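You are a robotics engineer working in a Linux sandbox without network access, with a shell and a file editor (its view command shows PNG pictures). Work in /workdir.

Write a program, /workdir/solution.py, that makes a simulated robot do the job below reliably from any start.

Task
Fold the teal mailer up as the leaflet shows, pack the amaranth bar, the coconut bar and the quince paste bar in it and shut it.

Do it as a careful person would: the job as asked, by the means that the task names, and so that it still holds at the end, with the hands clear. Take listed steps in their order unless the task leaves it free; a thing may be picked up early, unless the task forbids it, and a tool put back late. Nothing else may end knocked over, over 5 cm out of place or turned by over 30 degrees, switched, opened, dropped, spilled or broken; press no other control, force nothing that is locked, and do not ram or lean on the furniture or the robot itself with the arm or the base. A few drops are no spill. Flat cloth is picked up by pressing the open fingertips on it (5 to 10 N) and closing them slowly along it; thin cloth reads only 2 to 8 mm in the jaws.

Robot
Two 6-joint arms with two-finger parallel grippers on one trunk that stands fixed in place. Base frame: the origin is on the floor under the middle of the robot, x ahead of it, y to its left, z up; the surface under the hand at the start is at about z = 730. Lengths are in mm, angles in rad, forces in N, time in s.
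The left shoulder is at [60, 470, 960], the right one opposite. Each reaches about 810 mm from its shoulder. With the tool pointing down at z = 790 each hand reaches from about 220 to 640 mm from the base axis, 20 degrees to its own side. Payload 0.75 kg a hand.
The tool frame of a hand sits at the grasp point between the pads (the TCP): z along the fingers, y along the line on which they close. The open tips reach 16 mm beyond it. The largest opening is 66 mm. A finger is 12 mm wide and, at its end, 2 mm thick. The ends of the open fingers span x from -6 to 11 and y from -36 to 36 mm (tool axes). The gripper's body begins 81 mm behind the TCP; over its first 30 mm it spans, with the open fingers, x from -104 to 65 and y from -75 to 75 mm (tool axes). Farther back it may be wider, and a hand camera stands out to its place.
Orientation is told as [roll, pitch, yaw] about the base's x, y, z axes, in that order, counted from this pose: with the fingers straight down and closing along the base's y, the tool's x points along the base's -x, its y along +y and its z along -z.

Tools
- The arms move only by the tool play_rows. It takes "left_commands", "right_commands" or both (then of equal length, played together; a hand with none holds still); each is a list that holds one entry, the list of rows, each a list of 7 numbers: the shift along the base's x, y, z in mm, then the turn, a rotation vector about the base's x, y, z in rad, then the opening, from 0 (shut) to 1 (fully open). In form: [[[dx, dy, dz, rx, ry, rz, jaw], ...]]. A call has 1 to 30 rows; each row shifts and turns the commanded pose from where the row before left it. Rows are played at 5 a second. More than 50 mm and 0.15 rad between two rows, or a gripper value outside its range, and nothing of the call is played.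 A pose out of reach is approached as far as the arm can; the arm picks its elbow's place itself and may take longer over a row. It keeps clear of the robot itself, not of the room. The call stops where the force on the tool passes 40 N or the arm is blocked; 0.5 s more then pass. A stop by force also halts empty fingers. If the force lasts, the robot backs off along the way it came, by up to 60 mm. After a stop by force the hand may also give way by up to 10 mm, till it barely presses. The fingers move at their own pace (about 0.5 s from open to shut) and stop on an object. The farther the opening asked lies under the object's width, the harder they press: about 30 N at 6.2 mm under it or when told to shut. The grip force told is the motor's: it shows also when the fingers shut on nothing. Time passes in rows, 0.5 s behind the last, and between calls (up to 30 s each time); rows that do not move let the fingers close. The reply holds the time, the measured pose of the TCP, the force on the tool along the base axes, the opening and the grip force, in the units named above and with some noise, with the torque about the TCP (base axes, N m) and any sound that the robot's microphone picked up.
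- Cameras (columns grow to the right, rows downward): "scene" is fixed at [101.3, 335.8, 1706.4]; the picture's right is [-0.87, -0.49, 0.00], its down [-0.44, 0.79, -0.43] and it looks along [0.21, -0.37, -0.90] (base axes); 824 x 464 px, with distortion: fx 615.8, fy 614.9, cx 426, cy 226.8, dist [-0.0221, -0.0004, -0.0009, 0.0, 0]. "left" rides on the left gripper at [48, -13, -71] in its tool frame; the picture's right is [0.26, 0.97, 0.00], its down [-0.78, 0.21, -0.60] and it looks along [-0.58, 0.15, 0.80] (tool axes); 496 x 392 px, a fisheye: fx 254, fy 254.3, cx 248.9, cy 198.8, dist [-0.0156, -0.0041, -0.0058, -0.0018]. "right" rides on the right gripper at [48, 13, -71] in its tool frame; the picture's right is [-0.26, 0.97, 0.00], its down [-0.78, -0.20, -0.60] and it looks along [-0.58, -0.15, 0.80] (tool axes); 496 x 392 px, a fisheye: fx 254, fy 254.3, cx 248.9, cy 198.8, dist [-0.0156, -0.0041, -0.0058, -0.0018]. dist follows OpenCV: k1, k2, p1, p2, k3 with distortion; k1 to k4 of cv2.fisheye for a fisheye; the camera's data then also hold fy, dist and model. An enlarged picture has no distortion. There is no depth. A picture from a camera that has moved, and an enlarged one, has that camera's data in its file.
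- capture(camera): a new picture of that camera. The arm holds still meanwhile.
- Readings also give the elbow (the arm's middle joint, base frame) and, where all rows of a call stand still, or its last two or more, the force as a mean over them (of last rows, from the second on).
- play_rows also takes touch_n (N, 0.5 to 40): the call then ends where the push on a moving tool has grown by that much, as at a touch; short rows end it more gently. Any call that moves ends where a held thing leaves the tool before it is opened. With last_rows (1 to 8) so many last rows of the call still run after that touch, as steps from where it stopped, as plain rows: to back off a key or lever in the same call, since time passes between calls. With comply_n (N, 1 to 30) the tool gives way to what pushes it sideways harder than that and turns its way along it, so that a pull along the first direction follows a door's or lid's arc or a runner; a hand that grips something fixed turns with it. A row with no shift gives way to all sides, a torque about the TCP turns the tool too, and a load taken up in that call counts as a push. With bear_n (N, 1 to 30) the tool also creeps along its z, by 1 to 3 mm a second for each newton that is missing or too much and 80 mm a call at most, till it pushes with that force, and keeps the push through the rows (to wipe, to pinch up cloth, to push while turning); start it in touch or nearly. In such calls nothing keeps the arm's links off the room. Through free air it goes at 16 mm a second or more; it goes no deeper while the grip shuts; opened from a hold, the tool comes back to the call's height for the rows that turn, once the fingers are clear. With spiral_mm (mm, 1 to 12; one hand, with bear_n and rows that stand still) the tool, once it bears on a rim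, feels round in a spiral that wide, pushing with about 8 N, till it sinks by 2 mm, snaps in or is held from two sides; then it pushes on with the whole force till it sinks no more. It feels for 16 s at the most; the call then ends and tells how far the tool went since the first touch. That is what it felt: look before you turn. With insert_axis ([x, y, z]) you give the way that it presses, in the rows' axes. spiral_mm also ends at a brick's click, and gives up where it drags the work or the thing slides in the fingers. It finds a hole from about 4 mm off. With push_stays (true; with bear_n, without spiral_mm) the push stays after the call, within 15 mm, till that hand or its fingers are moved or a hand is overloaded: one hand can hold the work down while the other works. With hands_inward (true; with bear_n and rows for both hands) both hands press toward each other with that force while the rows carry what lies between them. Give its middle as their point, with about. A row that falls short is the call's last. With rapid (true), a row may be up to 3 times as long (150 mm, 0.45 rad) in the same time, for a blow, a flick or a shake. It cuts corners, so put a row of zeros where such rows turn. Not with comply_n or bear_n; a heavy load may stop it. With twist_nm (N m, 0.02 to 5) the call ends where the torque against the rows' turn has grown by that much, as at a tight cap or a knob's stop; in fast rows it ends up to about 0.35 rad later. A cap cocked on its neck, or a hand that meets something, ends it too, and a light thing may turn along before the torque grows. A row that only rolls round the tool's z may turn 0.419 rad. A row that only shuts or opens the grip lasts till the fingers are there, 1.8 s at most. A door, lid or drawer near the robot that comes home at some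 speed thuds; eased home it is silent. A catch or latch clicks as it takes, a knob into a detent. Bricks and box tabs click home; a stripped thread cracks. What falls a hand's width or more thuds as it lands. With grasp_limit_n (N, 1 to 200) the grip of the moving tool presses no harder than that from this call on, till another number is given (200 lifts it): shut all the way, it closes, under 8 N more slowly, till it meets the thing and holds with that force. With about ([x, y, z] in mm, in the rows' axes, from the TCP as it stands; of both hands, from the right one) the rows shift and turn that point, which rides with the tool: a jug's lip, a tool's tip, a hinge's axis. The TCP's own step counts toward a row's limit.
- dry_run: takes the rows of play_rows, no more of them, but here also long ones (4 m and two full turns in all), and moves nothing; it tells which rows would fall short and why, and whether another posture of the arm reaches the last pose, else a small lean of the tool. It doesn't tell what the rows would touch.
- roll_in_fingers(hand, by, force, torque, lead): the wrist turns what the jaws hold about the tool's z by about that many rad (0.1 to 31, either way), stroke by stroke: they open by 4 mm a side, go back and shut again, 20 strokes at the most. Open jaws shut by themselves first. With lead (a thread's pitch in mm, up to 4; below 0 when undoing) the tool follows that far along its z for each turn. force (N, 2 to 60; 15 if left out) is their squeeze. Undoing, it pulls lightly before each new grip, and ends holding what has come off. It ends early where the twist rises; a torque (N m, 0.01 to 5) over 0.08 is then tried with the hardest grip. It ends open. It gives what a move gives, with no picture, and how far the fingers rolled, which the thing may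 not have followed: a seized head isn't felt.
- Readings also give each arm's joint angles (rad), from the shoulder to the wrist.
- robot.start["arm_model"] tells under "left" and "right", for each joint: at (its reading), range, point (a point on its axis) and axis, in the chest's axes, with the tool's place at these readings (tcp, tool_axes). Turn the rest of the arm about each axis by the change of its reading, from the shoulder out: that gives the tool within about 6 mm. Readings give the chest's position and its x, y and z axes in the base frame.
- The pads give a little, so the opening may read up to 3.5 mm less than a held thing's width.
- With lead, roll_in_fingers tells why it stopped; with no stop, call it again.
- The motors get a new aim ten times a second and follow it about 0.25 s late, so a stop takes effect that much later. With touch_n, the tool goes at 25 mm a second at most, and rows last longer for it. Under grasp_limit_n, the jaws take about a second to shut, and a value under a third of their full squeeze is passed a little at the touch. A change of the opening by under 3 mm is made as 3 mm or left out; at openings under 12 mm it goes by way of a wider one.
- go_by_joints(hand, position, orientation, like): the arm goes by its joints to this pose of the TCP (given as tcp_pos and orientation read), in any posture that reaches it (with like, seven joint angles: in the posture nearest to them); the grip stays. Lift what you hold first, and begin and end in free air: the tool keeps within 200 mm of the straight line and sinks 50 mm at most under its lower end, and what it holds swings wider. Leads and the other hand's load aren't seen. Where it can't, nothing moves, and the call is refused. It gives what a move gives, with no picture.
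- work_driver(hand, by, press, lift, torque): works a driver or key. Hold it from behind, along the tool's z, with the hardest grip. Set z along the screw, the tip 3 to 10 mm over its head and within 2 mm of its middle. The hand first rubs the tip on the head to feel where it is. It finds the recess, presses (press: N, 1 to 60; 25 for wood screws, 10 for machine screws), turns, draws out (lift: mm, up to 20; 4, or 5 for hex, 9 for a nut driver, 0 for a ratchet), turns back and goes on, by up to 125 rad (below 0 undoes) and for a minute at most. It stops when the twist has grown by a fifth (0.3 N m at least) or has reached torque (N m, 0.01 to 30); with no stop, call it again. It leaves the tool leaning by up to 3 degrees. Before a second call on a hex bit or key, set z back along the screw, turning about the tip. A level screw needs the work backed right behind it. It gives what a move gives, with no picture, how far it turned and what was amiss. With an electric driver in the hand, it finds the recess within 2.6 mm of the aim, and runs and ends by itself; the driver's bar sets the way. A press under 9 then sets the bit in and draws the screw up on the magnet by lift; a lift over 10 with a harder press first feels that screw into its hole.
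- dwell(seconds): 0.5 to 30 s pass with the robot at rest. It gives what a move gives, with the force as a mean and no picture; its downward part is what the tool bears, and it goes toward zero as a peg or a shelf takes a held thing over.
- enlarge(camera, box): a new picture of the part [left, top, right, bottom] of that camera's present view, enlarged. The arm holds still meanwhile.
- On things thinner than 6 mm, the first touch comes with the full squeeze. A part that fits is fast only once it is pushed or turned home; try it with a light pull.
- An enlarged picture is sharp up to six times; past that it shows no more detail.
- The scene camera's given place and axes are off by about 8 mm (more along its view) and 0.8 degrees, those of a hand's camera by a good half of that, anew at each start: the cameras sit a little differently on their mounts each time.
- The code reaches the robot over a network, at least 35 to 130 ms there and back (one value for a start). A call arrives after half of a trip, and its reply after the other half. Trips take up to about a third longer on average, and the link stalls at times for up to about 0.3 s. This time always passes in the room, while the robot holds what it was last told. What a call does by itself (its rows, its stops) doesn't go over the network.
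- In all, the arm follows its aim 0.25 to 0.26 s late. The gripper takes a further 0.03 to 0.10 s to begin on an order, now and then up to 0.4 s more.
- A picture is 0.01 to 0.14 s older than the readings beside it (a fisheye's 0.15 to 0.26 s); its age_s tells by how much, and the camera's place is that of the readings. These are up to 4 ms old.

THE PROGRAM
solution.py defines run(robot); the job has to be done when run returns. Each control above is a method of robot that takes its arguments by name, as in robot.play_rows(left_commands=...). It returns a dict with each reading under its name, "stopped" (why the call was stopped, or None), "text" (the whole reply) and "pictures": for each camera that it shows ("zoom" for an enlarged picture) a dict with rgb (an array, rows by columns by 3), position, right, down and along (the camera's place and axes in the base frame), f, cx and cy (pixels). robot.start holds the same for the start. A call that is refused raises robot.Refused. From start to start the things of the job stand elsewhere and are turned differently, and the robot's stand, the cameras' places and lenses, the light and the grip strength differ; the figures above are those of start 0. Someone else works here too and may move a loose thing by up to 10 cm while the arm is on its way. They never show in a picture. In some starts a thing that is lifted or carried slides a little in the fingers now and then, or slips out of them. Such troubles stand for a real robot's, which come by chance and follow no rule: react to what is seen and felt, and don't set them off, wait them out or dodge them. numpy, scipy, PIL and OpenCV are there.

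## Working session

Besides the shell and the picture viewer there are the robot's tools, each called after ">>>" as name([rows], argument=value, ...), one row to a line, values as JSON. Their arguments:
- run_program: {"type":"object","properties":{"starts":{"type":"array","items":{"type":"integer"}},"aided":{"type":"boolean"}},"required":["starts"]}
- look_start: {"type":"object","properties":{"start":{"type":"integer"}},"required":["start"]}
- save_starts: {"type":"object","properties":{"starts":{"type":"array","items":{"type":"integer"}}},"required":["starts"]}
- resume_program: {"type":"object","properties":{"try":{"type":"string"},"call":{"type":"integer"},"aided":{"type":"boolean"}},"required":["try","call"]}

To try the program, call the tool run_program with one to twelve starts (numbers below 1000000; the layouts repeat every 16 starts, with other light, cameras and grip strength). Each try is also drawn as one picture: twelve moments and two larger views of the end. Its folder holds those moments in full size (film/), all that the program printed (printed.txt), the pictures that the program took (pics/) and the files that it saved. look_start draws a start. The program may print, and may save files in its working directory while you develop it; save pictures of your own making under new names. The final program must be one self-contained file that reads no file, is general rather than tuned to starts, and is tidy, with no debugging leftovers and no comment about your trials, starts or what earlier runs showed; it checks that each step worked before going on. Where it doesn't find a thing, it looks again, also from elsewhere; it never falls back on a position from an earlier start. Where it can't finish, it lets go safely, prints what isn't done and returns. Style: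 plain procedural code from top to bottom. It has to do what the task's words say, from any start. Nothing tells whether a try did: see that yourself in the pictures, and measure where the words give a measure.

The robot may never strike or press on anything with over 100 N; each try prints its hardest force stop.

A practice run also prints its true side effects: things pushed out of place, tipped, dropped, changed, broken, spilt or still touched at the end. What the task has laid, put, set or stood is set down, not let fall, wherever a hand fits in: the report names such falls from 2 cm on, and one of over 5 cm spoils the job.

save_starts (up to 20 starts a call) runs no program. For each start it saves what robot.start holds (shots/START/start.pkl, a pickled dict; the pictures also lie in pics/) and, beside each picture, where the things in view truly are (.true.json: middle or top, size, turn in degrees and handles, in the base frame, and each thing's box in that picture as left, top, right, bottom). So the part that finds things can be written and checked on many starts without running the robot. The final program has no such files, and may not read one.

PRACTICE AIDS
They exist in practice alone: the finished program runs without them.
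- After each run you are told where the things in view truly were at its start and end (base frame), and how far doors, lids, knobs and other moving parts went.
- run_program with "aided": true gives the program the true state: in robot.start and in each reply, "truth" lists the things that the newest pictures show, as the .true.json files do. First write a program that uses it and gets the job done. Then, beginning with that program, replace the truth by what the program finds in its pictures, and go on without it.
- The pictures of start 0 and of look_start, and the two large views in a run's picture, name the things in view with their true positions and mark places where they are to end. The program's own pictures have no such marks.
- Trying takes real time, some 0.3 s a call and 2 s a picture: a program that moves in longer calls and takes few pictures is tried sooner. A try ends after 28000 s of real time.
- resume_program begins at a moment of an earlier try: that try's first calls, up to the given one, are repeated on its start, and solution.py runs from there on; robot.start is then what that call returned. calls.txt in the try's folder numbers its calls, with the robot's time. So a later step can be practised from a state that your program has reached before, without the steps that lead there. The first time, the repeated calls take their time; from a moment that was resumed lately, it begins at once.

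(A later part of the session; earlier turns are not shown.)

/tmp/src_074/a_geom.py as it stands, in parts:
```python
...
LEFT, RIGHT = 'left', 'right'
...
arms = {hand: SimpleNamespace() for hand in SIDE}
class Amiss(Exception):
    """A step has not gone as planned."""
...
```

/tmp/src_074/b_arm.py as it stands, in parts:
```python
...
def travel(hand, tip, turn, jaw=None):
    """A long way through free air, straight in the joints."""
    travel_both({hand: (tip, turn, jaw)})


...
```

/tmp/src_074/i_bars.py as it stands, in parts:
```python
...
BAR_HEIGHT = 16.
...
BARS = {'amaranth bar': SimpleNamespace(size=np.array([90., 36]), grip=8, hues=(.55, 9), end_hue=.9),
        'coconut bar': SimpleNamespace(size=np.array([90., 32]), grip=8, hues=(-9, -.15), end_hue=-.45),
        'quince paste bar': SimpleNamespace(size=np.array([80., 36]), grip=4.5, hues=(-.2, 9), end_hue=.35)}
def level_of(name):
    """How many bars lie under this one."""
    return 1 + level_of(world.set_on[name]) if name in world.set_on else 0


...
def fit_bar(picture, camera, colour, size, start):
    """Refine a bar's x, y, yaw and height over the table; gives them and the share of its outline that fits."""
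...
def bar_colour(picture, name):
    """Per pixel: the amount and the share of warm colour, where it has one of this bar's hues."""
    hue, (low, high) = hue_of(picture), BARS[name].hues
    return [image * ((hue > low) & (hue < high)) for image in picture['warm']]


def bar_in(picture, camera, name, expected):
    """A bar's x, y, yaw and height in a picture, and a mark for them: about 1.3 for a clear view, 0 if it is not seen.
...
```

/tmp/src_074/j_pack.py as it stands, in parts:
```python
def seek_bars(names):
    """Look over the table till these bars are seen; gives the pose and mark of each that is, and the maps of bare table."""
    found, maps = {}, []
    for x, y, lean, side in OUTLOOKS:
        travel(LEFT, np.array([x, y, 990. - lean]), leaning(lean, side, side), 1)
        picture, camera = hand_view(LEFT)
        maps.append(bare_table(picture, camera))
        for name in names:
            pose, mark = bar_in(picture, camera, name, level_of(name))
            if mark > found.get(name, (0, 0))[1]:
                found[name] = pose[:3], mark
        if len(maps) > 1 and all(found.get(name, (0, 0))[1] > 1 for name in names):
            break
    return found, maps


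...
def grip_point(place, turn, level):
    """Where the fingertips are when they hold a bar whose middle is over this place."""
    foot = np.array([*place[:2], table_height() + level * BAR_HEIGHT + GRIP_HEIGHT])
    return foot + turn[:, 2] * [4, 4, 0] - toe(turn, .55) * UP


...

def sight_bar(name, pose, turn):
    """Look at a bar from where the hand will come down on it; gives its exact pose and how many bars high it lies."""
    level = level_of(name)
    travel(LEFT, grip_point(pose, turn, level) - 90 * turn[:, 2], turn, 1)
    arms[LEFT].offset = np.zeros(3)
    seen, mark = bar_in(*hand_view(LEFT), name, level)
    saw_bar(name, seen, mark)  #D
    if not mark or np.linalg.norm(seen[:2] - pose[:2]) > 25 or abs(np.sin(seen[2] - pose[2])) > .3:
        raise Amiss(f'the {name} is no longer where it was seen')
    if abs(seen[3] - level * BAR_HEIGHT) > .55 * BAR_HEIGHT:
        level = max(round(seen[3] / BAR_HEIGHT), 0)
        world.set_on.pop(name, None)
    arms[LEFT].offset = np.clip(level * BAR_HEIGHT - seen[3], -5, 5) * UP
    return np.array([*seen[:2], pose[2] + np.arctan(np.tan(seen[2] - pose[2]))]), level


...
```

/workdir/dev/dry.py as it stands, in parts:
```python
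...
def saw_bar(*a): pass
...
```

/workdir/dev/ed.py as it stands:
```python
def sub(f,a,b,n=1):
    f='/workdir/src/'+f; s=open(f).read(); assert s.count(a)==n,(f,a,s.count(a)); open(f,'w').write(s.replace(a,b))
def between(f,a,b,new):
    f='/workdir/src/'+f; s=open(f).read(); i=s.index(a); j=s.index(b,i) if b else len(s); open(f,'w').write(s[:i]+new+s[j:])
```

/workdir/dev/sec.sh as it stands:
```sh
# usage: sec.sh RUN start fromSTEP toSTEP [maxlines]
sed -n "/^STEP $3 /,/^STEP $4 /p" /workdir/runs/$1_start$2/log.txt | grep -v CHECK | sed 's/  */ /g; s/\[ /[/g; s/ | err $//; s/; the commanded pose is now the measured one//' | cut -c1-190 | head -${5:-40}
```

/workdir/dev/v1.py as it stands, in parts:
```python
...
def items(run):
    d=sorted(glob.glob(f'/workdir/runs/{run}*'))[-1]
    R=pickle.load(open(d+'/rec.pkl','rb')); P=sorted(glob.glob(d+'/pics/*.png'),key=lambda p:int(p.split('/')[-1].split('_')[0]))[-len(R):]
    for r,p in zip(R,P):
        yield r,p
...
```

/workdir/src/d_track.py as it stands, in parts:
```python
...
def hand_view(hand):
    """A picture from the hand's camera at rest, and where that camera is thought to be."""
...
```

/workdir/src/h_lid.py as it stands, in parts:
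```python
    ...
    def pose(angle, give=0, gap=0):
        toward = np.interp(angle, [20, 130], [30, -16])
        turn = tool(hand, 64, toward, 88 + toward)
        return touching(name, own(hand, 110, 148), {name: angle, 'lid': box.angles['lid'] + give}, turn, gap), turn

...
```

```bash
cd /workdir; cat > dev/h2.py <<'E'
exec(open('/workdir/dev/ed.py').read())
between('j_pack.py',"def sight_bar(","    if abs(seen[3] - level",'''def refit_bar(picture, camera, name, pose):
    """A bar's outline, fitted from the pose that it was last seen in; glare can wash out its colours, but leaves that."""
    return fit_bar(picture, camera, bar_colour(picture, name), BARS[name].size, pose)


def sight_bar(name, pose, turn):
    """Look at a bar from where the hand will come down on it; gives its exact pose and how many bars high it lies."""
    level = level_of(name)
    for distance in (90, 60, 130):
        travel(LEFT, grip_point(pose, turn, level) - distance * turn[:, 2], turn, 1)
        arms[LEFT].offset = np.zeros(3)
        picture, camera = hand_view(LEFT)
        seen, mark = bar_in(picture, camera, name, level)
        saw_bar(name, seen, mark)  #D
        if not mark:
            seen, mark = refit_bar(picture, camera, name, np.append(pose, level * BAR_HEIGHT))
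            saw_bar(name, seen, mark)  #D
        if mark > .7 and np.linalg.norm(seen[:2] - pose[:2]) < 25 and abs(np.sin(seen[2] - pose[2])) < .3:
            break
    else:
        raise Amiss(f'the {name} is no longer where it was seen')
''')
sub('j_pack.py',"""    picture, camera = hand_view(LEFT)
    fitting = fit_bar(picture, camera, bar_colour(picture, name), size, np.append(pose, level * BAR_HEIGHT))[1]
""","""    fitting = refit_bar(*hand_view(LEFT), name, np.append(pose, level * BAR_HEIGHT))[1]
""")
E
python3 dev/h2.py; sh dev/sec.sh 074 8 6 7 30 | cut -c1-160; sh dev/sec.sh 074 41 4 5 40 | cut -c1-160; sh dev/sec.sh 074 45 19 22 90 | grep -v ' look ' | cut -c1-160
```

```text
STEP 6 fold the right back ear
[247 t=480] look l 47 1.0 [5 0 0] (333,-48,-99,t0) | err tuck=7
[254 t=491] look r 147 0.86 [-2 3 1] (366,-51,-91,t0) back=83 front=87
[257 t=498] bent RBear=10 front=90 (357,-32,-91,t0) tip [46 35 36] miss [-2 0 0] F [3 -2 2] w 0.0
[261 t=517] look r 83 0.36 [-15 8 3] (357,-32,-91,t0) back=81 | err RBear=80 lid=8 tuck=7
[261 t=517] look r 191 0.81 [20 8 0] (357,-32,-91,t0) | err RBear=80
[262 t=517] look r 196 0.88 [1 1 0] (357,-32,-91,t0)
[262 t=517] AMISS fold the right back ear | the right back ear does not stay folded | at ['fold_ear']
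[276 t=549] look l 45 0.98 [2 0 0] (357,-33,-91,t0) front=83
[283 t=561] look r 154 0.9 [1 3 1] (364,-49,-90,t0) front=87
[286 t=567] bent back=68 RBear=146 (364,-48,-90,t0) tip [47 36 36] miss [0 -1 -1] F [3 -3 2] w 0.0
[290 t=586] look r 227 0.87 [1 0 -1] (364,-48,-90,t0) RBear=88
[291 t=586] look r 227 0.85 [0 0 -1] (364,-48,-90,t0)
STEP 7 fold the right front ear
STEP 4 raise the front
 drag l way [102. -7.] lag [-3. 0. -1.] F [-9. 3. 13.] spot [-178. 30.]
 drag r way [121. -7.] lag [1. -1. -1.] F [-9. -3. 12.] spot [178. 30.]
[151 t=235] dragged 1 1.06 est (381,-57,-90) (378,-54,-91,t0) back=29
[153 t=238] look l 73 0.82 [1 -1 2] (378,-54,-91,t0) back=25 lid=-1 | err tuck=-18
[158 t=248] look r 98 0.93 [1 5 0] (373,-52,-91,t0) | err tuck=-18
[163 t=257] prising (373,-52,-91,t0) tip [-19 -86 6] miss [7 -22 -40] F [-9 -19 -20] w 65.9
[165 t=259] prised (372,-52,-91,t0) tip [-27 -82 45] miss [0 -2 -1] F [-5 3 -2] w 65.9
[167 t=260] look r 152 0.89 [0 1 0] (372,-52,-91,t0) | err tuck=-18
[172 t=270] prising (372,-52,-91,t0) tip [-19 -84 6] miss [7 -21 -41] F [-13 -17 -22] w 65.9
[174 t=272] prised (372,-52,-91,t0) tip [-26 -82 47] miss [0 -1 1] F [-6 3 -1] w 65.9
[176 t=274] look r 154 0.89 [0 1 0] (372,-52,-91,t0) | err tuck=-18
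[182 t=285] prising (371,-52,-91,t0) tip [-19 -83 7] miss [7 -20 -40] F [-8 -19 -22] w 65.9
[184 t=287] prised (371,-52,-91,t0) tip [-27 -82 46] miss [-1 -1 0] F [-6 2 -2] w 65.9
[186 t=289] look r 154 0.9 [0 0 0] (371,-52,-91,t0) | err tuck=-18
[192 t=300] prising (371,-52,-91,t0) tip [-20 -83 7] miss [6 -20 -40] F [-12 -17 -20] w 65.9
[194 t=302] prised (371,-52,-91,t0) tip [-27 -82 44] miss [0 -2 -2] F [-5 2 -2] w 65.9
[196 t=304] look r 156 0.91 [0 0 0] (371,-52,-91,t0) | err tuck=-18
[202 t=314] prising (371,-52,-91,t0) tip [-21 -83 7] miss [5 -19 -40] F [-13 -17 -21] w 65.9
[204 t=316] prised (371,-52,-91,t0) tip [-26 -81 47] miss [0 0 1] F [-5 3 -3] w 65.9
[206 t=318] look r 155 0.9 [0 0 0] (371,-52,-91,t0) | err tuck=-18
[211 t=328] prising (370,-52,-91,t0) tip [-21 -83 8] miss [5 -19 -39] F [-10 -16 -20] w 65.9
[213 t=330] prised (370,-52,-91,t0) tip [-24 -81 47] miss [2 -1 1] F [-5 2 -2] w 65.9
[215 t=332] look r 158 0.92 [0 1 0] (370,-52,-91,t0) | err tuck=-18
[221 t=342] prising (370,-52,-91,t0) tip [-21 -82 9] miss [5 -18 -38] F [-11 -15 -20] w 65.9
[223 t=344] prised (370,-53,-91,t0) tip [-27 -81 47] miss [-1 0 1] F [-6 2 -2] w 65.9
[225 t=346] look r 153 0.9 [0 0 0] (370,-53,-91,t0) | err tuck=-18
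[231 t=356] prising (370,-53,-91,t0) tip [-19 -82 9] miss [7 -18 -38] F [-10 -16 -20] w 65.9
[233 t=358] prised (370,-53,-91,t0) tip [-25 -82 45] miss [1 -1 -1] F [-5 3 -3] w 65.9
[235 t=360] look r 160 0.93 [0 0 0] (370,-53,-91,t0) | err tuck=-18
[235 t=360] AMISS raise the front | the front flap does not stay up | at ['raise_front', 'crease_flap']
 drag l way [14. -2.] lag [3. 3. -1.] F [-10. 7. 17.] spot [-178. 30.]
 drag r way [14. -2.] lag [2. -0. -0.] F [-9. -4. 15.] spot [178. 30.]
[253 t=389] dragged 1 1.06 est (387,-59,-90) (384,-56,-90,t0) 
[255 t=393] look l 75 0.88 [1 -1 1] (384,-56,-90,t0)
[260 t=402] look r 100 0.94 [2 3 0] (381,-55,-90,t0)
[266 t=412] prising front=3 (384,-54,-90,t0) tip [-13 -45 39] miss [14 18 -7] F [2 -1 -3] w 65.9
[268 t=414] prised (384,-54,-90,t0) tip [-25 -81 46] miss [1 0 0] F [-6 3 -3] w 65.9
[270 t=416] look r 124 0.89 [0 -3 0] (384,-54,-90,t0)
[276 t=427] prising front=45 (384,-54,-90,t0) tip [-26 -61 44] miss [0 3 -3] F [-1 -11 1] w 65.9
STEP 19 pack the first bar
[580 t=1129] saw coc 0 true [487, 138, 738] 1 t0
[587 t=1142] saw qui [463. 195. -4.] 0 1.28 true [452, 201, 738] 1 t0
[590 t=1146] beside [1. 0. 5.]
[595 t=1156] qui gripped true [452, 201, 738] 1 t0 tip [464. 195. 736.] w 42.2 g 3.7 (372,-33,-89,t0) 
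[599 t=1166] AMISS pack the first bar | the quince paste bar is not in the fingers | at ['pack_bar', 'set_down', 'check_load']
[614 t=1205] saw qui 0 true [452, 201, 738] 1 t0
[621 t=1220] saw coc [494. 132. 0.] 0 1.28 true [487, 138, 738] 1 t0
[624 t=1223] beside [1. 1. 5.]
[629 t=1229] coc gripped true [487, 136, 738] 0 t0 tip [495. 131. 734.] w 31.6 g 7.9 (371,-32,-90,t0) 
[635 t=1240] coc down true [370, -40, 741] -90 t1 tip [375. -45. 738.] w 31.6 g 7.5 (371,-32,-90,t0) 
[638 t=1244] coc left true [369, -40, 741] -90 t0 tip [374. -48. 825.] w 40.6 g 0.1 (371,-33,-90,t0) 
[640 t=1246] saw coc [376. -45. 3.] 89 1.29 true [369, -40, 741] -90 t0
STEP 20 pack the second bar
[651 t=1263] saw qui [463. 195. -3.] 0 1.27 true [452, 201, 738] 1 t0
[654 t=1267] beside [1. -0. 5.]
[659 t=1276] qui gripped true [452, 201, 738] 1 t0 tip [464. 195. 735.] w 45.6 g 3.2 (371,-33,-90,t0) 
[663 t=1286] AMISS pack the second bar | the quince paste bar is not in the fingers | at ['pack_bar', 'set_down', 'check_load']
[677 t=1324] saw qui 0 true [452, 201, 738] 1 t0
[677 t=1324] saw coc [376. -46. 1.] 89 1.32 true [369, -40, 741] -90 t0
[684 t=1338] saw qui [463. 195. -3.] 0 1.27 true [452, 201, 738] 1 t0
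[687 t=1342] beside [1. -1. 5.]
[692 t=1349] qui gripped true [453, 199, 738] 1 t0 tip [464. 194. 735.] w 27.6 g 4.0 (371,-33,-90,t0) 
[698 t=1359] qui down true [370, -36, 758] -90 t1 tip [375. -44. 752.] w 27.9 g 4.6 (371,-33,-90,t0) 
[701 t=1363] qui left true [370, -36, 757] -90 t0 tip [377. -45. 824.] w 43.7 g 0.0 (371,-33,-90,t0) 
[703 t=1365] saw qui [376. -45. 15.] 90 1.2 true [370, -36, 757] -90 t0
[703 t=1365] saw coc 0 true [369, -40, 741] -90 t0
STEP 21 pack the third bar
[714 t=1381] saw ama [565. 195. -0.] 0 1.28 true [557, 202, 738] 1 t0
[717 t=1385] beside [1. -2. 4.]
[722 t=1390] ama gripped true [557, 199, 739] 1 t0 tip [571. 193. 741.] w 34.4 g 5.4 (371,-33,-90,t0) 
 TEXT 724 stopped in row 7 (left hand): the held thing left the tool
[724 t=1395] AMISS pack the third bar | a move was cut short (stopped in row 7 (left hand): the held thing left the tool) | at ['pack_bar', 'move', 'play']
[736 t=1416] saw ama 0.0 true [504, 183, 738] -22 t0
[736 t=1416] saw qui [377. -44. 15.] 89 1.18 true [370, -36, 757] -90 t0
[743 t=1428] saw ama [512. 177. -0.] 157 1.31 true [504, 183, 738] -22 t0
[746 t=1432] beside [1. -1. 6.]
[751 t=1438] ama gripped true [504, 181, 738] -22 t0 tip [513. 175. 734.] w 34.1 g 7.4 (371,-33,-90,t0) 
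[757 t=1448] ama down true [371, -41, 776] -89 t1 tip [376. -47. 771.] w 34.1 g 8.2 (371,-33,-90,t0) 
[760 t=1452] ama left true [371, -41, 773] -89 t0 tip [376. -49. 826.] w 44.0 g 0.1 (371,-33,-90,t0) 
[762 t=1454] saw ama [377. -47. 36.] 90 1.13 true [371, -41, 773] -89 t0
[762 t=1454] saw qui 0 true [370, -36, 757] -90 t0
STEP 22 shut the lid
```

```bash
cd /workdir; python3 - <<'E'
import re,glob,numpy as np
D={}
for f in sorted(glob.glob('runs/07[1-4]_*/log.txt')):
    t=open(f).read()
    for m in re.finditer(r'saw (\w+) \[\s*([-\d. ]+)\] (-?\d+) ([\d.]+) true \[(\d+), (-?\d+), (\d+)\][^\n]*\n(?:[^\n]*(?:close look|beside|TEXT)[^\n]*\n)*[^\n]*(\w\w\w) gripped [^\n]*tip \[([^\]]*)\] w ([\d.]+) g ([\d.]+)',t):
        z=float(m[2].split()[2])-(int(m[7])-738); D.setdefault(m[1],[]).append((z,float(m[10]),float(m[11]),int(m[7]),f[5:17]))
for k,v in D.items():
    a=np.array([x[:4] for x in v]); print(k,len(a),'z',np.percentile(a[:,0],[0,10,50,90,100]),'w',np.percentile(a[:,1],[0,10,50,90,100]),'g',np.percentile(a[:,2],[0,10,50,90,100]))
    print('   wide',[(x[4],x[0],x[1]) for x in v if x[1]>{'qui':35,'ama':36,'coc':33}[k]])
E
python3 dev/pic.py 074_start41 3 640 158 163 276; sed -n 1,130p src/f_fold.py
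```

```text
ama 82 z [-5. -3.  0.  1.  3.] w [33.6 33.9 34.2 34.7 42.9] g [4.6  5.   6.4  7.69 8.3 ]
   wide [('071_start105', -3.0, 36.1), ('071_start86/', -3.0, 42.9)]
coc 101 z [-4. -2.  0.  1. 11.] w [ 0.  31.4 31.5 32.2 34.3] g [ 4.6  5.6  7.5  9.1 25.7]
   wide [('071_start95/', -1.0, 33.3), ('073_start29/', -0.0, 34.2), ('074_start41/', -1.0, 34.3)]
qui 68 z [-4. -3. -1.  0.  1.] w [ 0.7  28.57 30.3  34.18 45.6 ] g [ 0.5   2.5   3.7   4.89 13.  ]
   wide [('071_start88/', -3.0, 35.2), ('074_start45/', -4.0, 42.2), ('074_start45/', -3.0, 45.6), ('074_start8/l', -2.0, 39.8)]
(1920, 506)


# ---------------------------------------------------------------- fingers on panels

def toe(turn, jaw):
    """From between the fingers' ends to the lowest corner of the lower finger."""
    corners = np.array([(x, y * (jaw * OPENING / 2 + .5), 0) for x in (-5, 5) for y in (-1, 1)]) @ turn.T
    weights = np.exp(2 * (corners[:, 2].min() - corners[:, 2]))
    return weights @ corners / weights.sum()


def hold(hand, spot, turn, force):
    """Press the shut fingertips on a flat part of the mailer."""
    travel(hand, at(*own(hand, *spot)) - 95 * turn[:, 2], turn, 0)
    look(hand)
    point = at(*own(hand, *spot, HALF_CARD))
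    place_tip(hand, point - 9 * turn[:, 2], tries=1)
    touch_down(hand, point - toe(turn, 0), force)


def panel_axes(panel, angles):
    """The directions from a panel's crease to its far edge, and out of its inner face."""
    frame = box.turn @ panel_frames({**box.angles, **angles})[panel][0]
    return frame @ np.cross(UP, PANELS[panel].axis), frame[:, 2]


def toe_to_edge(hand, panel, edge, force):
    """Set the lower finger on the table outside an edge and slide it in till it pushes on the edge."""
    arm, out = arms[hand], box.turn @ np.cross(UP, PANELS[panel].axis)
    reach, foot = toe(arm.turn, arm.jaw), np.array([*on_panel(panel, edge)[:2], table_height()])
    place_tip(hand, foot + 8 * out + 8 * UP - reach)
    arm.offset = arm.offset + (foot[2] - reach[2] - touch_down(hand, foot + 8 * out - reach, 2.5)) * UP
    play({hand: rows_to(hand, push=-6 * UP) + rows_to(hand, foot - reach, push=-2.5 * out - 6 * UP, step=4)
          + rows_to(hand, push=-force * out - 6 * UP)})


def prise(hand, creases, panel, edge, top, force):
    """Push on a flat panel's edge and carry it up; once it has slipped off, it stays a little raised."""
    toe_to_edge(hand, panel, edge, force)
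    reach, rows = toe(arms[hand].turn, arms[hand].jaw), []
    for part in np.linspace(0, 1, 7)[1:]:
        angles = {crease: part * top / len(creases) for crease in creases}
        tip, (out, normal) = on_panel(panel, edge, angles) - reach, panel_axes(panel, angles)
        rows += rows_to(hand, tip, push=force * (.2 * part * normal - (1 + .3 * part) * out), step=6)
    play({hand: rows})
    shot(hand, 'prising')  #D
    move(hand, tip + 12 * (out - normal), push=np.zeros(3), step=14)
    shot(hand, 'prised')  #D


def behind(hand, panel, edge, angles, depth):
    """Where the fingertips are when the lower finger reaches `depth` behind a panel's edge."""
    arm, (out, normal) = arms[hand], panel_axes(panel, angles)
    along = out * (arm.turn[:, 2] @ out) + normal * (arm.turn[:, 2] @ normal)
    point = on_panel(panel, edge, angles) + depth * (unit(along) if along @ normal < 0 else -out)
    return np.array([*point[:2], max(point[2], box.centre[2] + 1)]) - toe(arm.turn, arm.jaw)


def beside(hand, panel, edge, depth, gap):
    """The same for the panel as it is, but `gap` farther out."""
    return behind(hand, panel, edge, {}, depth) + gap * box.turn @ np.cross(UP, PANELS[panel].axis)


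def swing(hand, panel, edge, poses, depths, force, step):
    """Lead the lower finger behind a panel's edge through these sets of crease angles."""
    play({hand: [row for angles, depth in zip(poses, np.broadcast_to(depths, len(poses)))
                 for row in rows_to(hand, behind(hand, panel, edge, angles, depth),
                                    push=force * panel_axes(panel, angles)[1], step=step)]})


def touching(panel, point, angles, turn, gap=0, fingers=(-1, 1)):
    """Where a finger's end is, or both shut, when it lies against a panel's outside and ends over this point."""
    edges = np.array([(x, side * y, -up) for up in range(0, 64, 3) for side in fingers
                      for x in (-5 - .339 * up, 5 + .209 * up) for y in (.088 * up, 1 + .408 * up)])
    edges = edges @ turn.T @ box.turn @ panel_frames({**box.angles, **angles})[panel][0] + point
    over = edges[inside(PANELS[panel].outline, edges), 2]
    return on_panel(panel, point - (over.max(initial=0) + HALF_CARD + gap) * UP, angles)


# ---------------------------------------------------------------- the tuck flap, the front and the back

SPRING_BACK = .62                               # how much of a farther bend stays in a crease


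def survey_edge(panel, edge, gap, height, crease, low, high, step):
    """Bring the right hand over a panel's edge, on its outside, and measure a crease from there."""
    place_tip(RIGHT, beside(RIGHT, panel, edge, 0, gap) + height * UP, tries=1, step=20)
    return measure(RIGHT, crease, low, high, step)


def crease_flap(name, edge, turn_at, prising, top, seconds, wanted):
    """With the right hand, prise a flap up and bend it over till it stays at the wanted angle."""
    travel(RIGHT, on_panel(name, prising[0]) + 50 * UP - toe(turn_at(0), 1), turn_at(0), 1)
    angle = measure(RIGHT, name, 0, 100)
    for _ in range(8):
        if angle > wanted - 6:
            return
        if angle < 7:
            prise(RIGHT, [name], name, *prising)
            box.angles[name] = 10
            angle = survey_edge(name, edge, 12, 45, name, 0, 40, 2)
            continue
        arms[RIGHT].turn = turn_at(angle)
        if angle < 12:
            toe_to_edge(RIGHT, name, edge, 4)
        else:
            place_tip(RIGHT, beside(RIGHT, name, edge, 12, 8), tries=1)
        for part in np.array_split(np.linspace(angle + 8, top, 14), 2):
            arms[RIGHT].turn = turn_at(part[0])
            swing(RIGHT, name, edge, [{name: stop} for stop in part], 12, 4, 9)
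        shot(RIGHT, 'bent')  #D
        wait(seconds)
        swing(RIGHT, name, edge - 2 * UP, [{name: stop} for stop in np.linspace(top - 10, wanted - 18, 6)], 10, 0, 14)
        lift(RIGHT, 45)
        box.angles[name] = wanted
        angle = measure(RIGHT, name, 0, 100)
        if angle > wanted / 2:
            top = min(top + (wanted - angle) / SPRING_BACK, 175)
    if angle < wanted - 6:
        raise Amiss(f'the {name} flap does not stay up')


def crease_tuck():
    """Crease the tuck flap to just under square: so it will press on the front wall and hold the lid shut."""
    slide_to(TUCK_PLACE, FLAT_SPOTS)
    hold(LEFT, (-14, 133), tool(LEFT, 34, -20, -120), 16)
    turn, edge = tool(RIGHT, 28, 0, 180, (8, 90)), np.array([42, 262.9, -HALF_CARD])
    crease_flap('tuck', edge, lambda angle: turn, (edge - (19, 0, 0), 44, 9), 138, .5, 74)
    lift(LEFT, 40)
```

View /tmp/a.png

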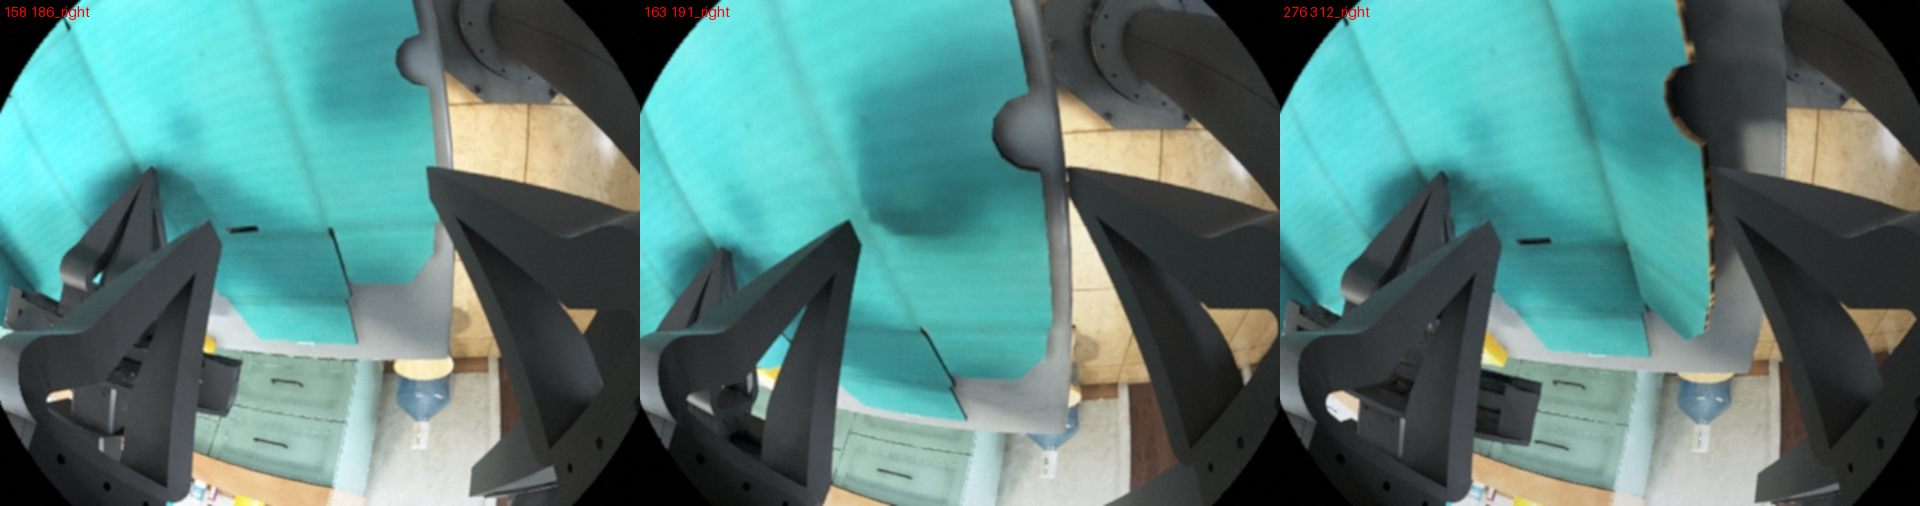

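```bash
cd /workdir; sed -n 130,204p src/f_fold.py; cat src/e_drag.py; for f in runs/07[1-4]_*/log.txt; do sed -n '/STEP 4 /,/STEP 5 /p' $f | grep -m1 'prising' | grep -o '(3[0-9]*,' | tr -d '(,\n'; echo -n "/$(sed -n '/STEP 4 /,/STEP 5 /p' $f | grep -c prising)/L$(( $(echo $f | sed 's/.*start//;s/\/.*//') % 16 )) "; done
```

```text
def lift_back():
    """Bend the back wall so far that the lid's end stays off the table."""
    slide_to(TUCK_PLACE, SIDE_SPOTS + [(0, 0)])
    hold(LEFT, (25, -4), tool(LEFT, 25, 0, -150), 14)
    turn, edge = tool(RIGHT, 25, 0, 180, (18, 90)), np.array([30, 211.4, -HALF_CARD])
    travel(RIGHT, on_panel('lid', edge) + box.turn @ [0, 26, 68] - toe(turn, 1), turn, 1)
    look(RIGHT)
    if box.angles.get('back', 0) < 4:
        prise(RIGHT, ['back'], 'lid', edge, 38, 4)
        box.angles['back'] = 7
    first = survey_edge('lid', edge, 20, 68, 'back', 0, 30, 2)
    move(RIGHT, beside(RIGHT, 'lid', edge, 0, 18), beside(RIGHT, 'lid', edge, 18, 14), step=14)
    angles = np.interp(range(9), [0, 4, 8], [first, first + 20, 70])
    swing(RIGHT, 'lid', edge, [{'back': angle, 'lid': min(10, angle - first)} for angle in angles], 18, 1.5, 14)
    shot(RIGHT, 'bent')  #D
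    swing(RIGHT, 'lid', edge, [{'back': angle} for angle in (60, 50, 42)], 18, 0, 25)
    lift(RIGHT, 50)
    box.angles['back'] = 26
    if measure(RIGHT, 'back', 0, 50, 2) < 17:
        raise Amiss('the back wall has not come up')
    lift(LEFT, 70)
    stand_aside()


def raise_front():
    slide_to(FRONT_PLACE, SIDE_SPOTS)
    hold(LEFT, (25, 35), tool(LEFT, 28, 15, -150), 15)
    move(LEFT, push=box.turn @ [0, -6, -15])
    edge = np.array([42, -110.1, -HALF_CARD])

    def turn_at(angle):
        return tool(RIGHT, 8, 0, 0, (14 if angle < 70 else 19, -90))

    crease_flap('front', edge, turn_at, (edge - (64, 0, 0), 42, 17), 138, 30, 85)
    lift(LEFT, 90)


def bend_back(turn, jaw, top, seconds):
    """Get the right hand behind the lid's end, lead it over till the back wall is at this angle, and let it return."""
    edge, first, lid = np.array([15, 211.4, -HALF_CARD]), box.angles['back'], box.angles.get('lid', 0)
    move(RIGHT, turn=turn, jaw=jaw)
    start = beside(RIGHT, 'lid', edge, 18, 15 - 7 * jaw)
    place_tip(RIGHT, start - 65 * turn[:, 2], tries=1)
    place_tip(RIGHT, start, tries=1)
    angles = np.linspace(first, top, int((top - first) / 8))
    swing(RIGHT, 'lid', edge, [{'back': angle, 'lid': lid + min(10, (angle - first) / 3)} for angle in angles],
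          np.interp(angles, [60, 110], [17, 26]), 1.5, 14)
    shot(RIGHT, 'bent')  #D
    for _ in range(2):
        wait(seconds / 2)
    rest = SPRING_BACK * (top - 14)
    swing(RIGHT, 'lid', edge - 2 * UP, [{'back': angle} for angle in np.linspace(top - 3, rest + 3, 6)], 18, 0, 20)
    lift(RIGHT, 60)
    box.angles.update(back=rest, lid=max(lid, (top - 100) / 5))
    return measure(RIGHT, 'back', 20, 110, 3)


def raise_back():
    """Only a single finger gets behind the low lid; higher up, the tuck flap would jam between open fingers."""
    slide_to(EAR_PLACE, SIDE_SPOTS)
    hold(LEFT, (125, -10), tool(LEFT, 40, 0, 0), 14)
    turn = tool(RIGHT, 41, 0, 0, (8, 90))
    travel(RIGHT, at(110, 60, 190), turn, 1)
    travel(RIGHT, on_panel('lid', (15, 211, 0)) + box.turn @ [0, -25, -10] - 70 * turn[:, 2], turn)
    look(RIGHT)
    if box.angles['back'] < 42:
        bend_back(turn, 1, 92, 6)
    for top in (146, 151, 156):
        if bend_back(tool(RIGHT, 45, 0, 0, (8, 90)), 0, top, 40) > 72:
            stand_aside(RIGHT)
            lift(LEFT, 90)
            return
    raise Amiss('the back wall does not stay up')

# ---------------------------------------------------------------- moving the mailer on the table

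FACING = -np.pi / 2                             # the lid points away from the robot
PLATFORM = 262.                                 # nearer than this the hands meet the robot's platform
# Where the mailer has to lie for the hands to reach it: x, y and yaw.
TUCK_PLACE = np.array([287, -60, FACING])
FRONT_PLACE = np.array([386, -58, FACING])
EAR_PLACE = np.array([368, -52, FACING])
SIDE_PLACES = {LEFT: np.array([372, -64, FACING + .04]), RIGHT: np.array([376, 42, FACING - .05])}
LID_PLACE = np.array([376, 38, FACING])
PACK_PLACE = np.array([375, -42, FACING])
SIDE_SPOTS = [(-178, 30), (178, 30), (-113, 30), (113, 30)]
FLAT_SPOTS = [(-178, 0), (178, 0), (-113, 0), (113, 0), (-100, 80), (100, 80), (0, 236), (0, 160), (-50, -82), (50, -82), (0, 0)]


def in_easy_reach(hand, tip, turn, wrist_bend=0):
    try:
        joints = joints_for(hand, tip, turn)
    except Amiss:
        return False
    return joints[1] < SHOULDER_STOP - .05 and joints[4] > wrist_bend


def is_clear(parts, tip, turn, obstacles):
    """Whether these parts of a hand at this pose hold none of the obstacles' points."""
    near = (obstacles - tip) @ turn + TIP
    return not any(((near > low) & (near < high)).all(1).any() for low, high in parts)


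def pressing_turn(hand, tips):
    """An outward lean at which the hand reaches all these places with a bent wrist and passes the bars, or None."""
    for lean in (18, 12, 6, 24, 30, 36):
        turn = leaning(lean, 100 * SIDE[hand], 180 - 40 * SIDE[hand])
        if (all(tip[0] > PLATFORM + 15 and in_easy_reach(hand, tip, turn, .36) for tip in tips[[0, len(tips) // 2, -1]])
                and all(is_clear(HAND_BODY, tip, turn, world.bar_points) for tip in tips)):
            return turn
    return None


def drag_plan(centre, angle, spots):
    """For each hand a spot to press, its way and the hand's turn, to slide the mailer to a new place."""
    parts = np.linspace(0, 1, int(max(np.linalg.norm(centre - box.centre) / 9, abs(angle) / .05)) + 2)
    ways = [np.array([box.centre + (centre - box.centre) * part + about_z(angle * part) @ box.turn @ [*spot, 0]
                      for part in parts]) for spot in spots]
    usable = {hand: [(way, turn) for way in ways for turn in [pressing_turn(hand, way)] if turn is not None]
              for hand in SIDE}
    pairs = [(np.linalg.norm(a[0][0] - b[0][0]), {LEFT: a, RIGHT: b}) for a in usable[LEFT] for b in usable[RIGHT]
             if (a[0] - b[0])[:, 1].min() > 110 and np.linalg.norm(a[0][0] - b[0][0]) > 175]
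    return max(pairs, key=lambda pair: pair[0])[1] if pairs else None


def drag(plan):
    """Press the fingertips on their spots and lead them along their ways."""
    travel_both({hand: (way[0] + 45 * UP, turn, 0) for hand, (way, turn) in plan.items()})
    play({hand: rows_to(hand, way[0] + 3 * UP, step=12) + rows_to(hand, push=-4 * UP) for hand, (way, _) in plan.items()})
    rows = {}
    for hand, (way, _) in plan.items():
        arms[hand].offset = arms[hand].offset + (way[0][2] - tip_pose(hand)[0][2]) * UP
        steps = np.diff(way, axis=0)
        pulls = 6 * steps / (np.linalg.norm(steps, axis=1)[:, None] + 2 / len(steps))
        rows[hand] = rows_to(hand, way[0], push=-12 * UP, step=40) + [
            row for tip, pull in zip(way[1:], pulls) for row in rows_to(hand, tip, push=pull - 12 * UP, step=40)]
    play(rows)
    for hand, (way, _) in plan.items(): note('   drag', hand[0], 'way', np.round(way[-1] - way[0])[:2], 'lag', np.round(tip_pose(hand)[0] - way[-1]), 'F', np.round(world.reply[hand + '_ft_force']), 'spot', np.round(in_box(way[0])[:2]))  #D
    play({hand: rows_to(hand, push=np.zeros(3)) + rows_to(hand, way[-1] + 60 * UP, step=20) for hand, (way, _) in plan.items()})
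    for hand in SIDE:
        arms[hand].offset = np.zeros(3)


def off_place(place):
    """The shift and the turn that bring the mailer to this place."""
    return np.append(place[:2] - box.centre[:2], 0), (place[2] - heading(box.turn) + np.pi) % (2 * np.pi) - np.pi


def lies_at(place, near, square):
    shift, angle = off_place(place)
    return np.linalg.norm(shift) < near and abs(angle) < np.radians(square)


def slide_to(place, spots):
    """Unless it lies there, slide the mailer to this place with a fingertip of each hand on it."""
    if lies_at(place, 12, 4):
        return
    for _ in range(8):
        shift, angle = off_place(place)
        for turned, shifted in ((1, 1.06), (.5, .5), (.33, .33), (.2, .5), (.3, 0), (0, .5), (.15, 0)):
            centre = box.centre + shifted * shift - [0, 18 * (abs(angle) > .5), 0]      # turning, it keeps off the bars
            plan = drag_plan(centre, turned * angle, spots) if abs(turned * angle) < 1 else None
            if plan:
                break
        else:
            raise Amiss('the mailer lies where the hands can not slide it')
        drag(plan)
        box.centre, box.turn = centre, about_z(turned * angle) @ box.turn
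        stand_aside()
        find_again(130, 30)
        tell(f'dragged {turned} {shifted}')  #D
        if lies_at(place, 9, 3):
            return
    raise Amiss('the mailer does not slide to the working place')
380/3/L9 384/1/L12 382/3/L2 383/1/L3 387/3/L4 376/1/L6 383/1/L8 384/2/L10 388/4/L11 382/1/L13 382/2/L14 383/4/L15 /0/L4 383/1/L7 375/7/L9 376/1/L10 380/2/L14 380/1/L6 382/2/L8 383/2/L10 391/2/L11 391/3/L0 386/2/L1 381/1/L3 384/1/L4 388/2/L0 380/1/L7 380/1/L8 389/2/L11 378/2/L13 389/2/L0 382/2/L2 388/4/L0 384/2/L8 383/2/L8 382/1/L1 385/2/L4 378/1/L7 381/3/L3 384/1/L4 376/1/L5 386/3/L7 373/10/L9 383/1/L11 376/4/L13 376/3/L14 388/4/L0 382/1/L8 
```

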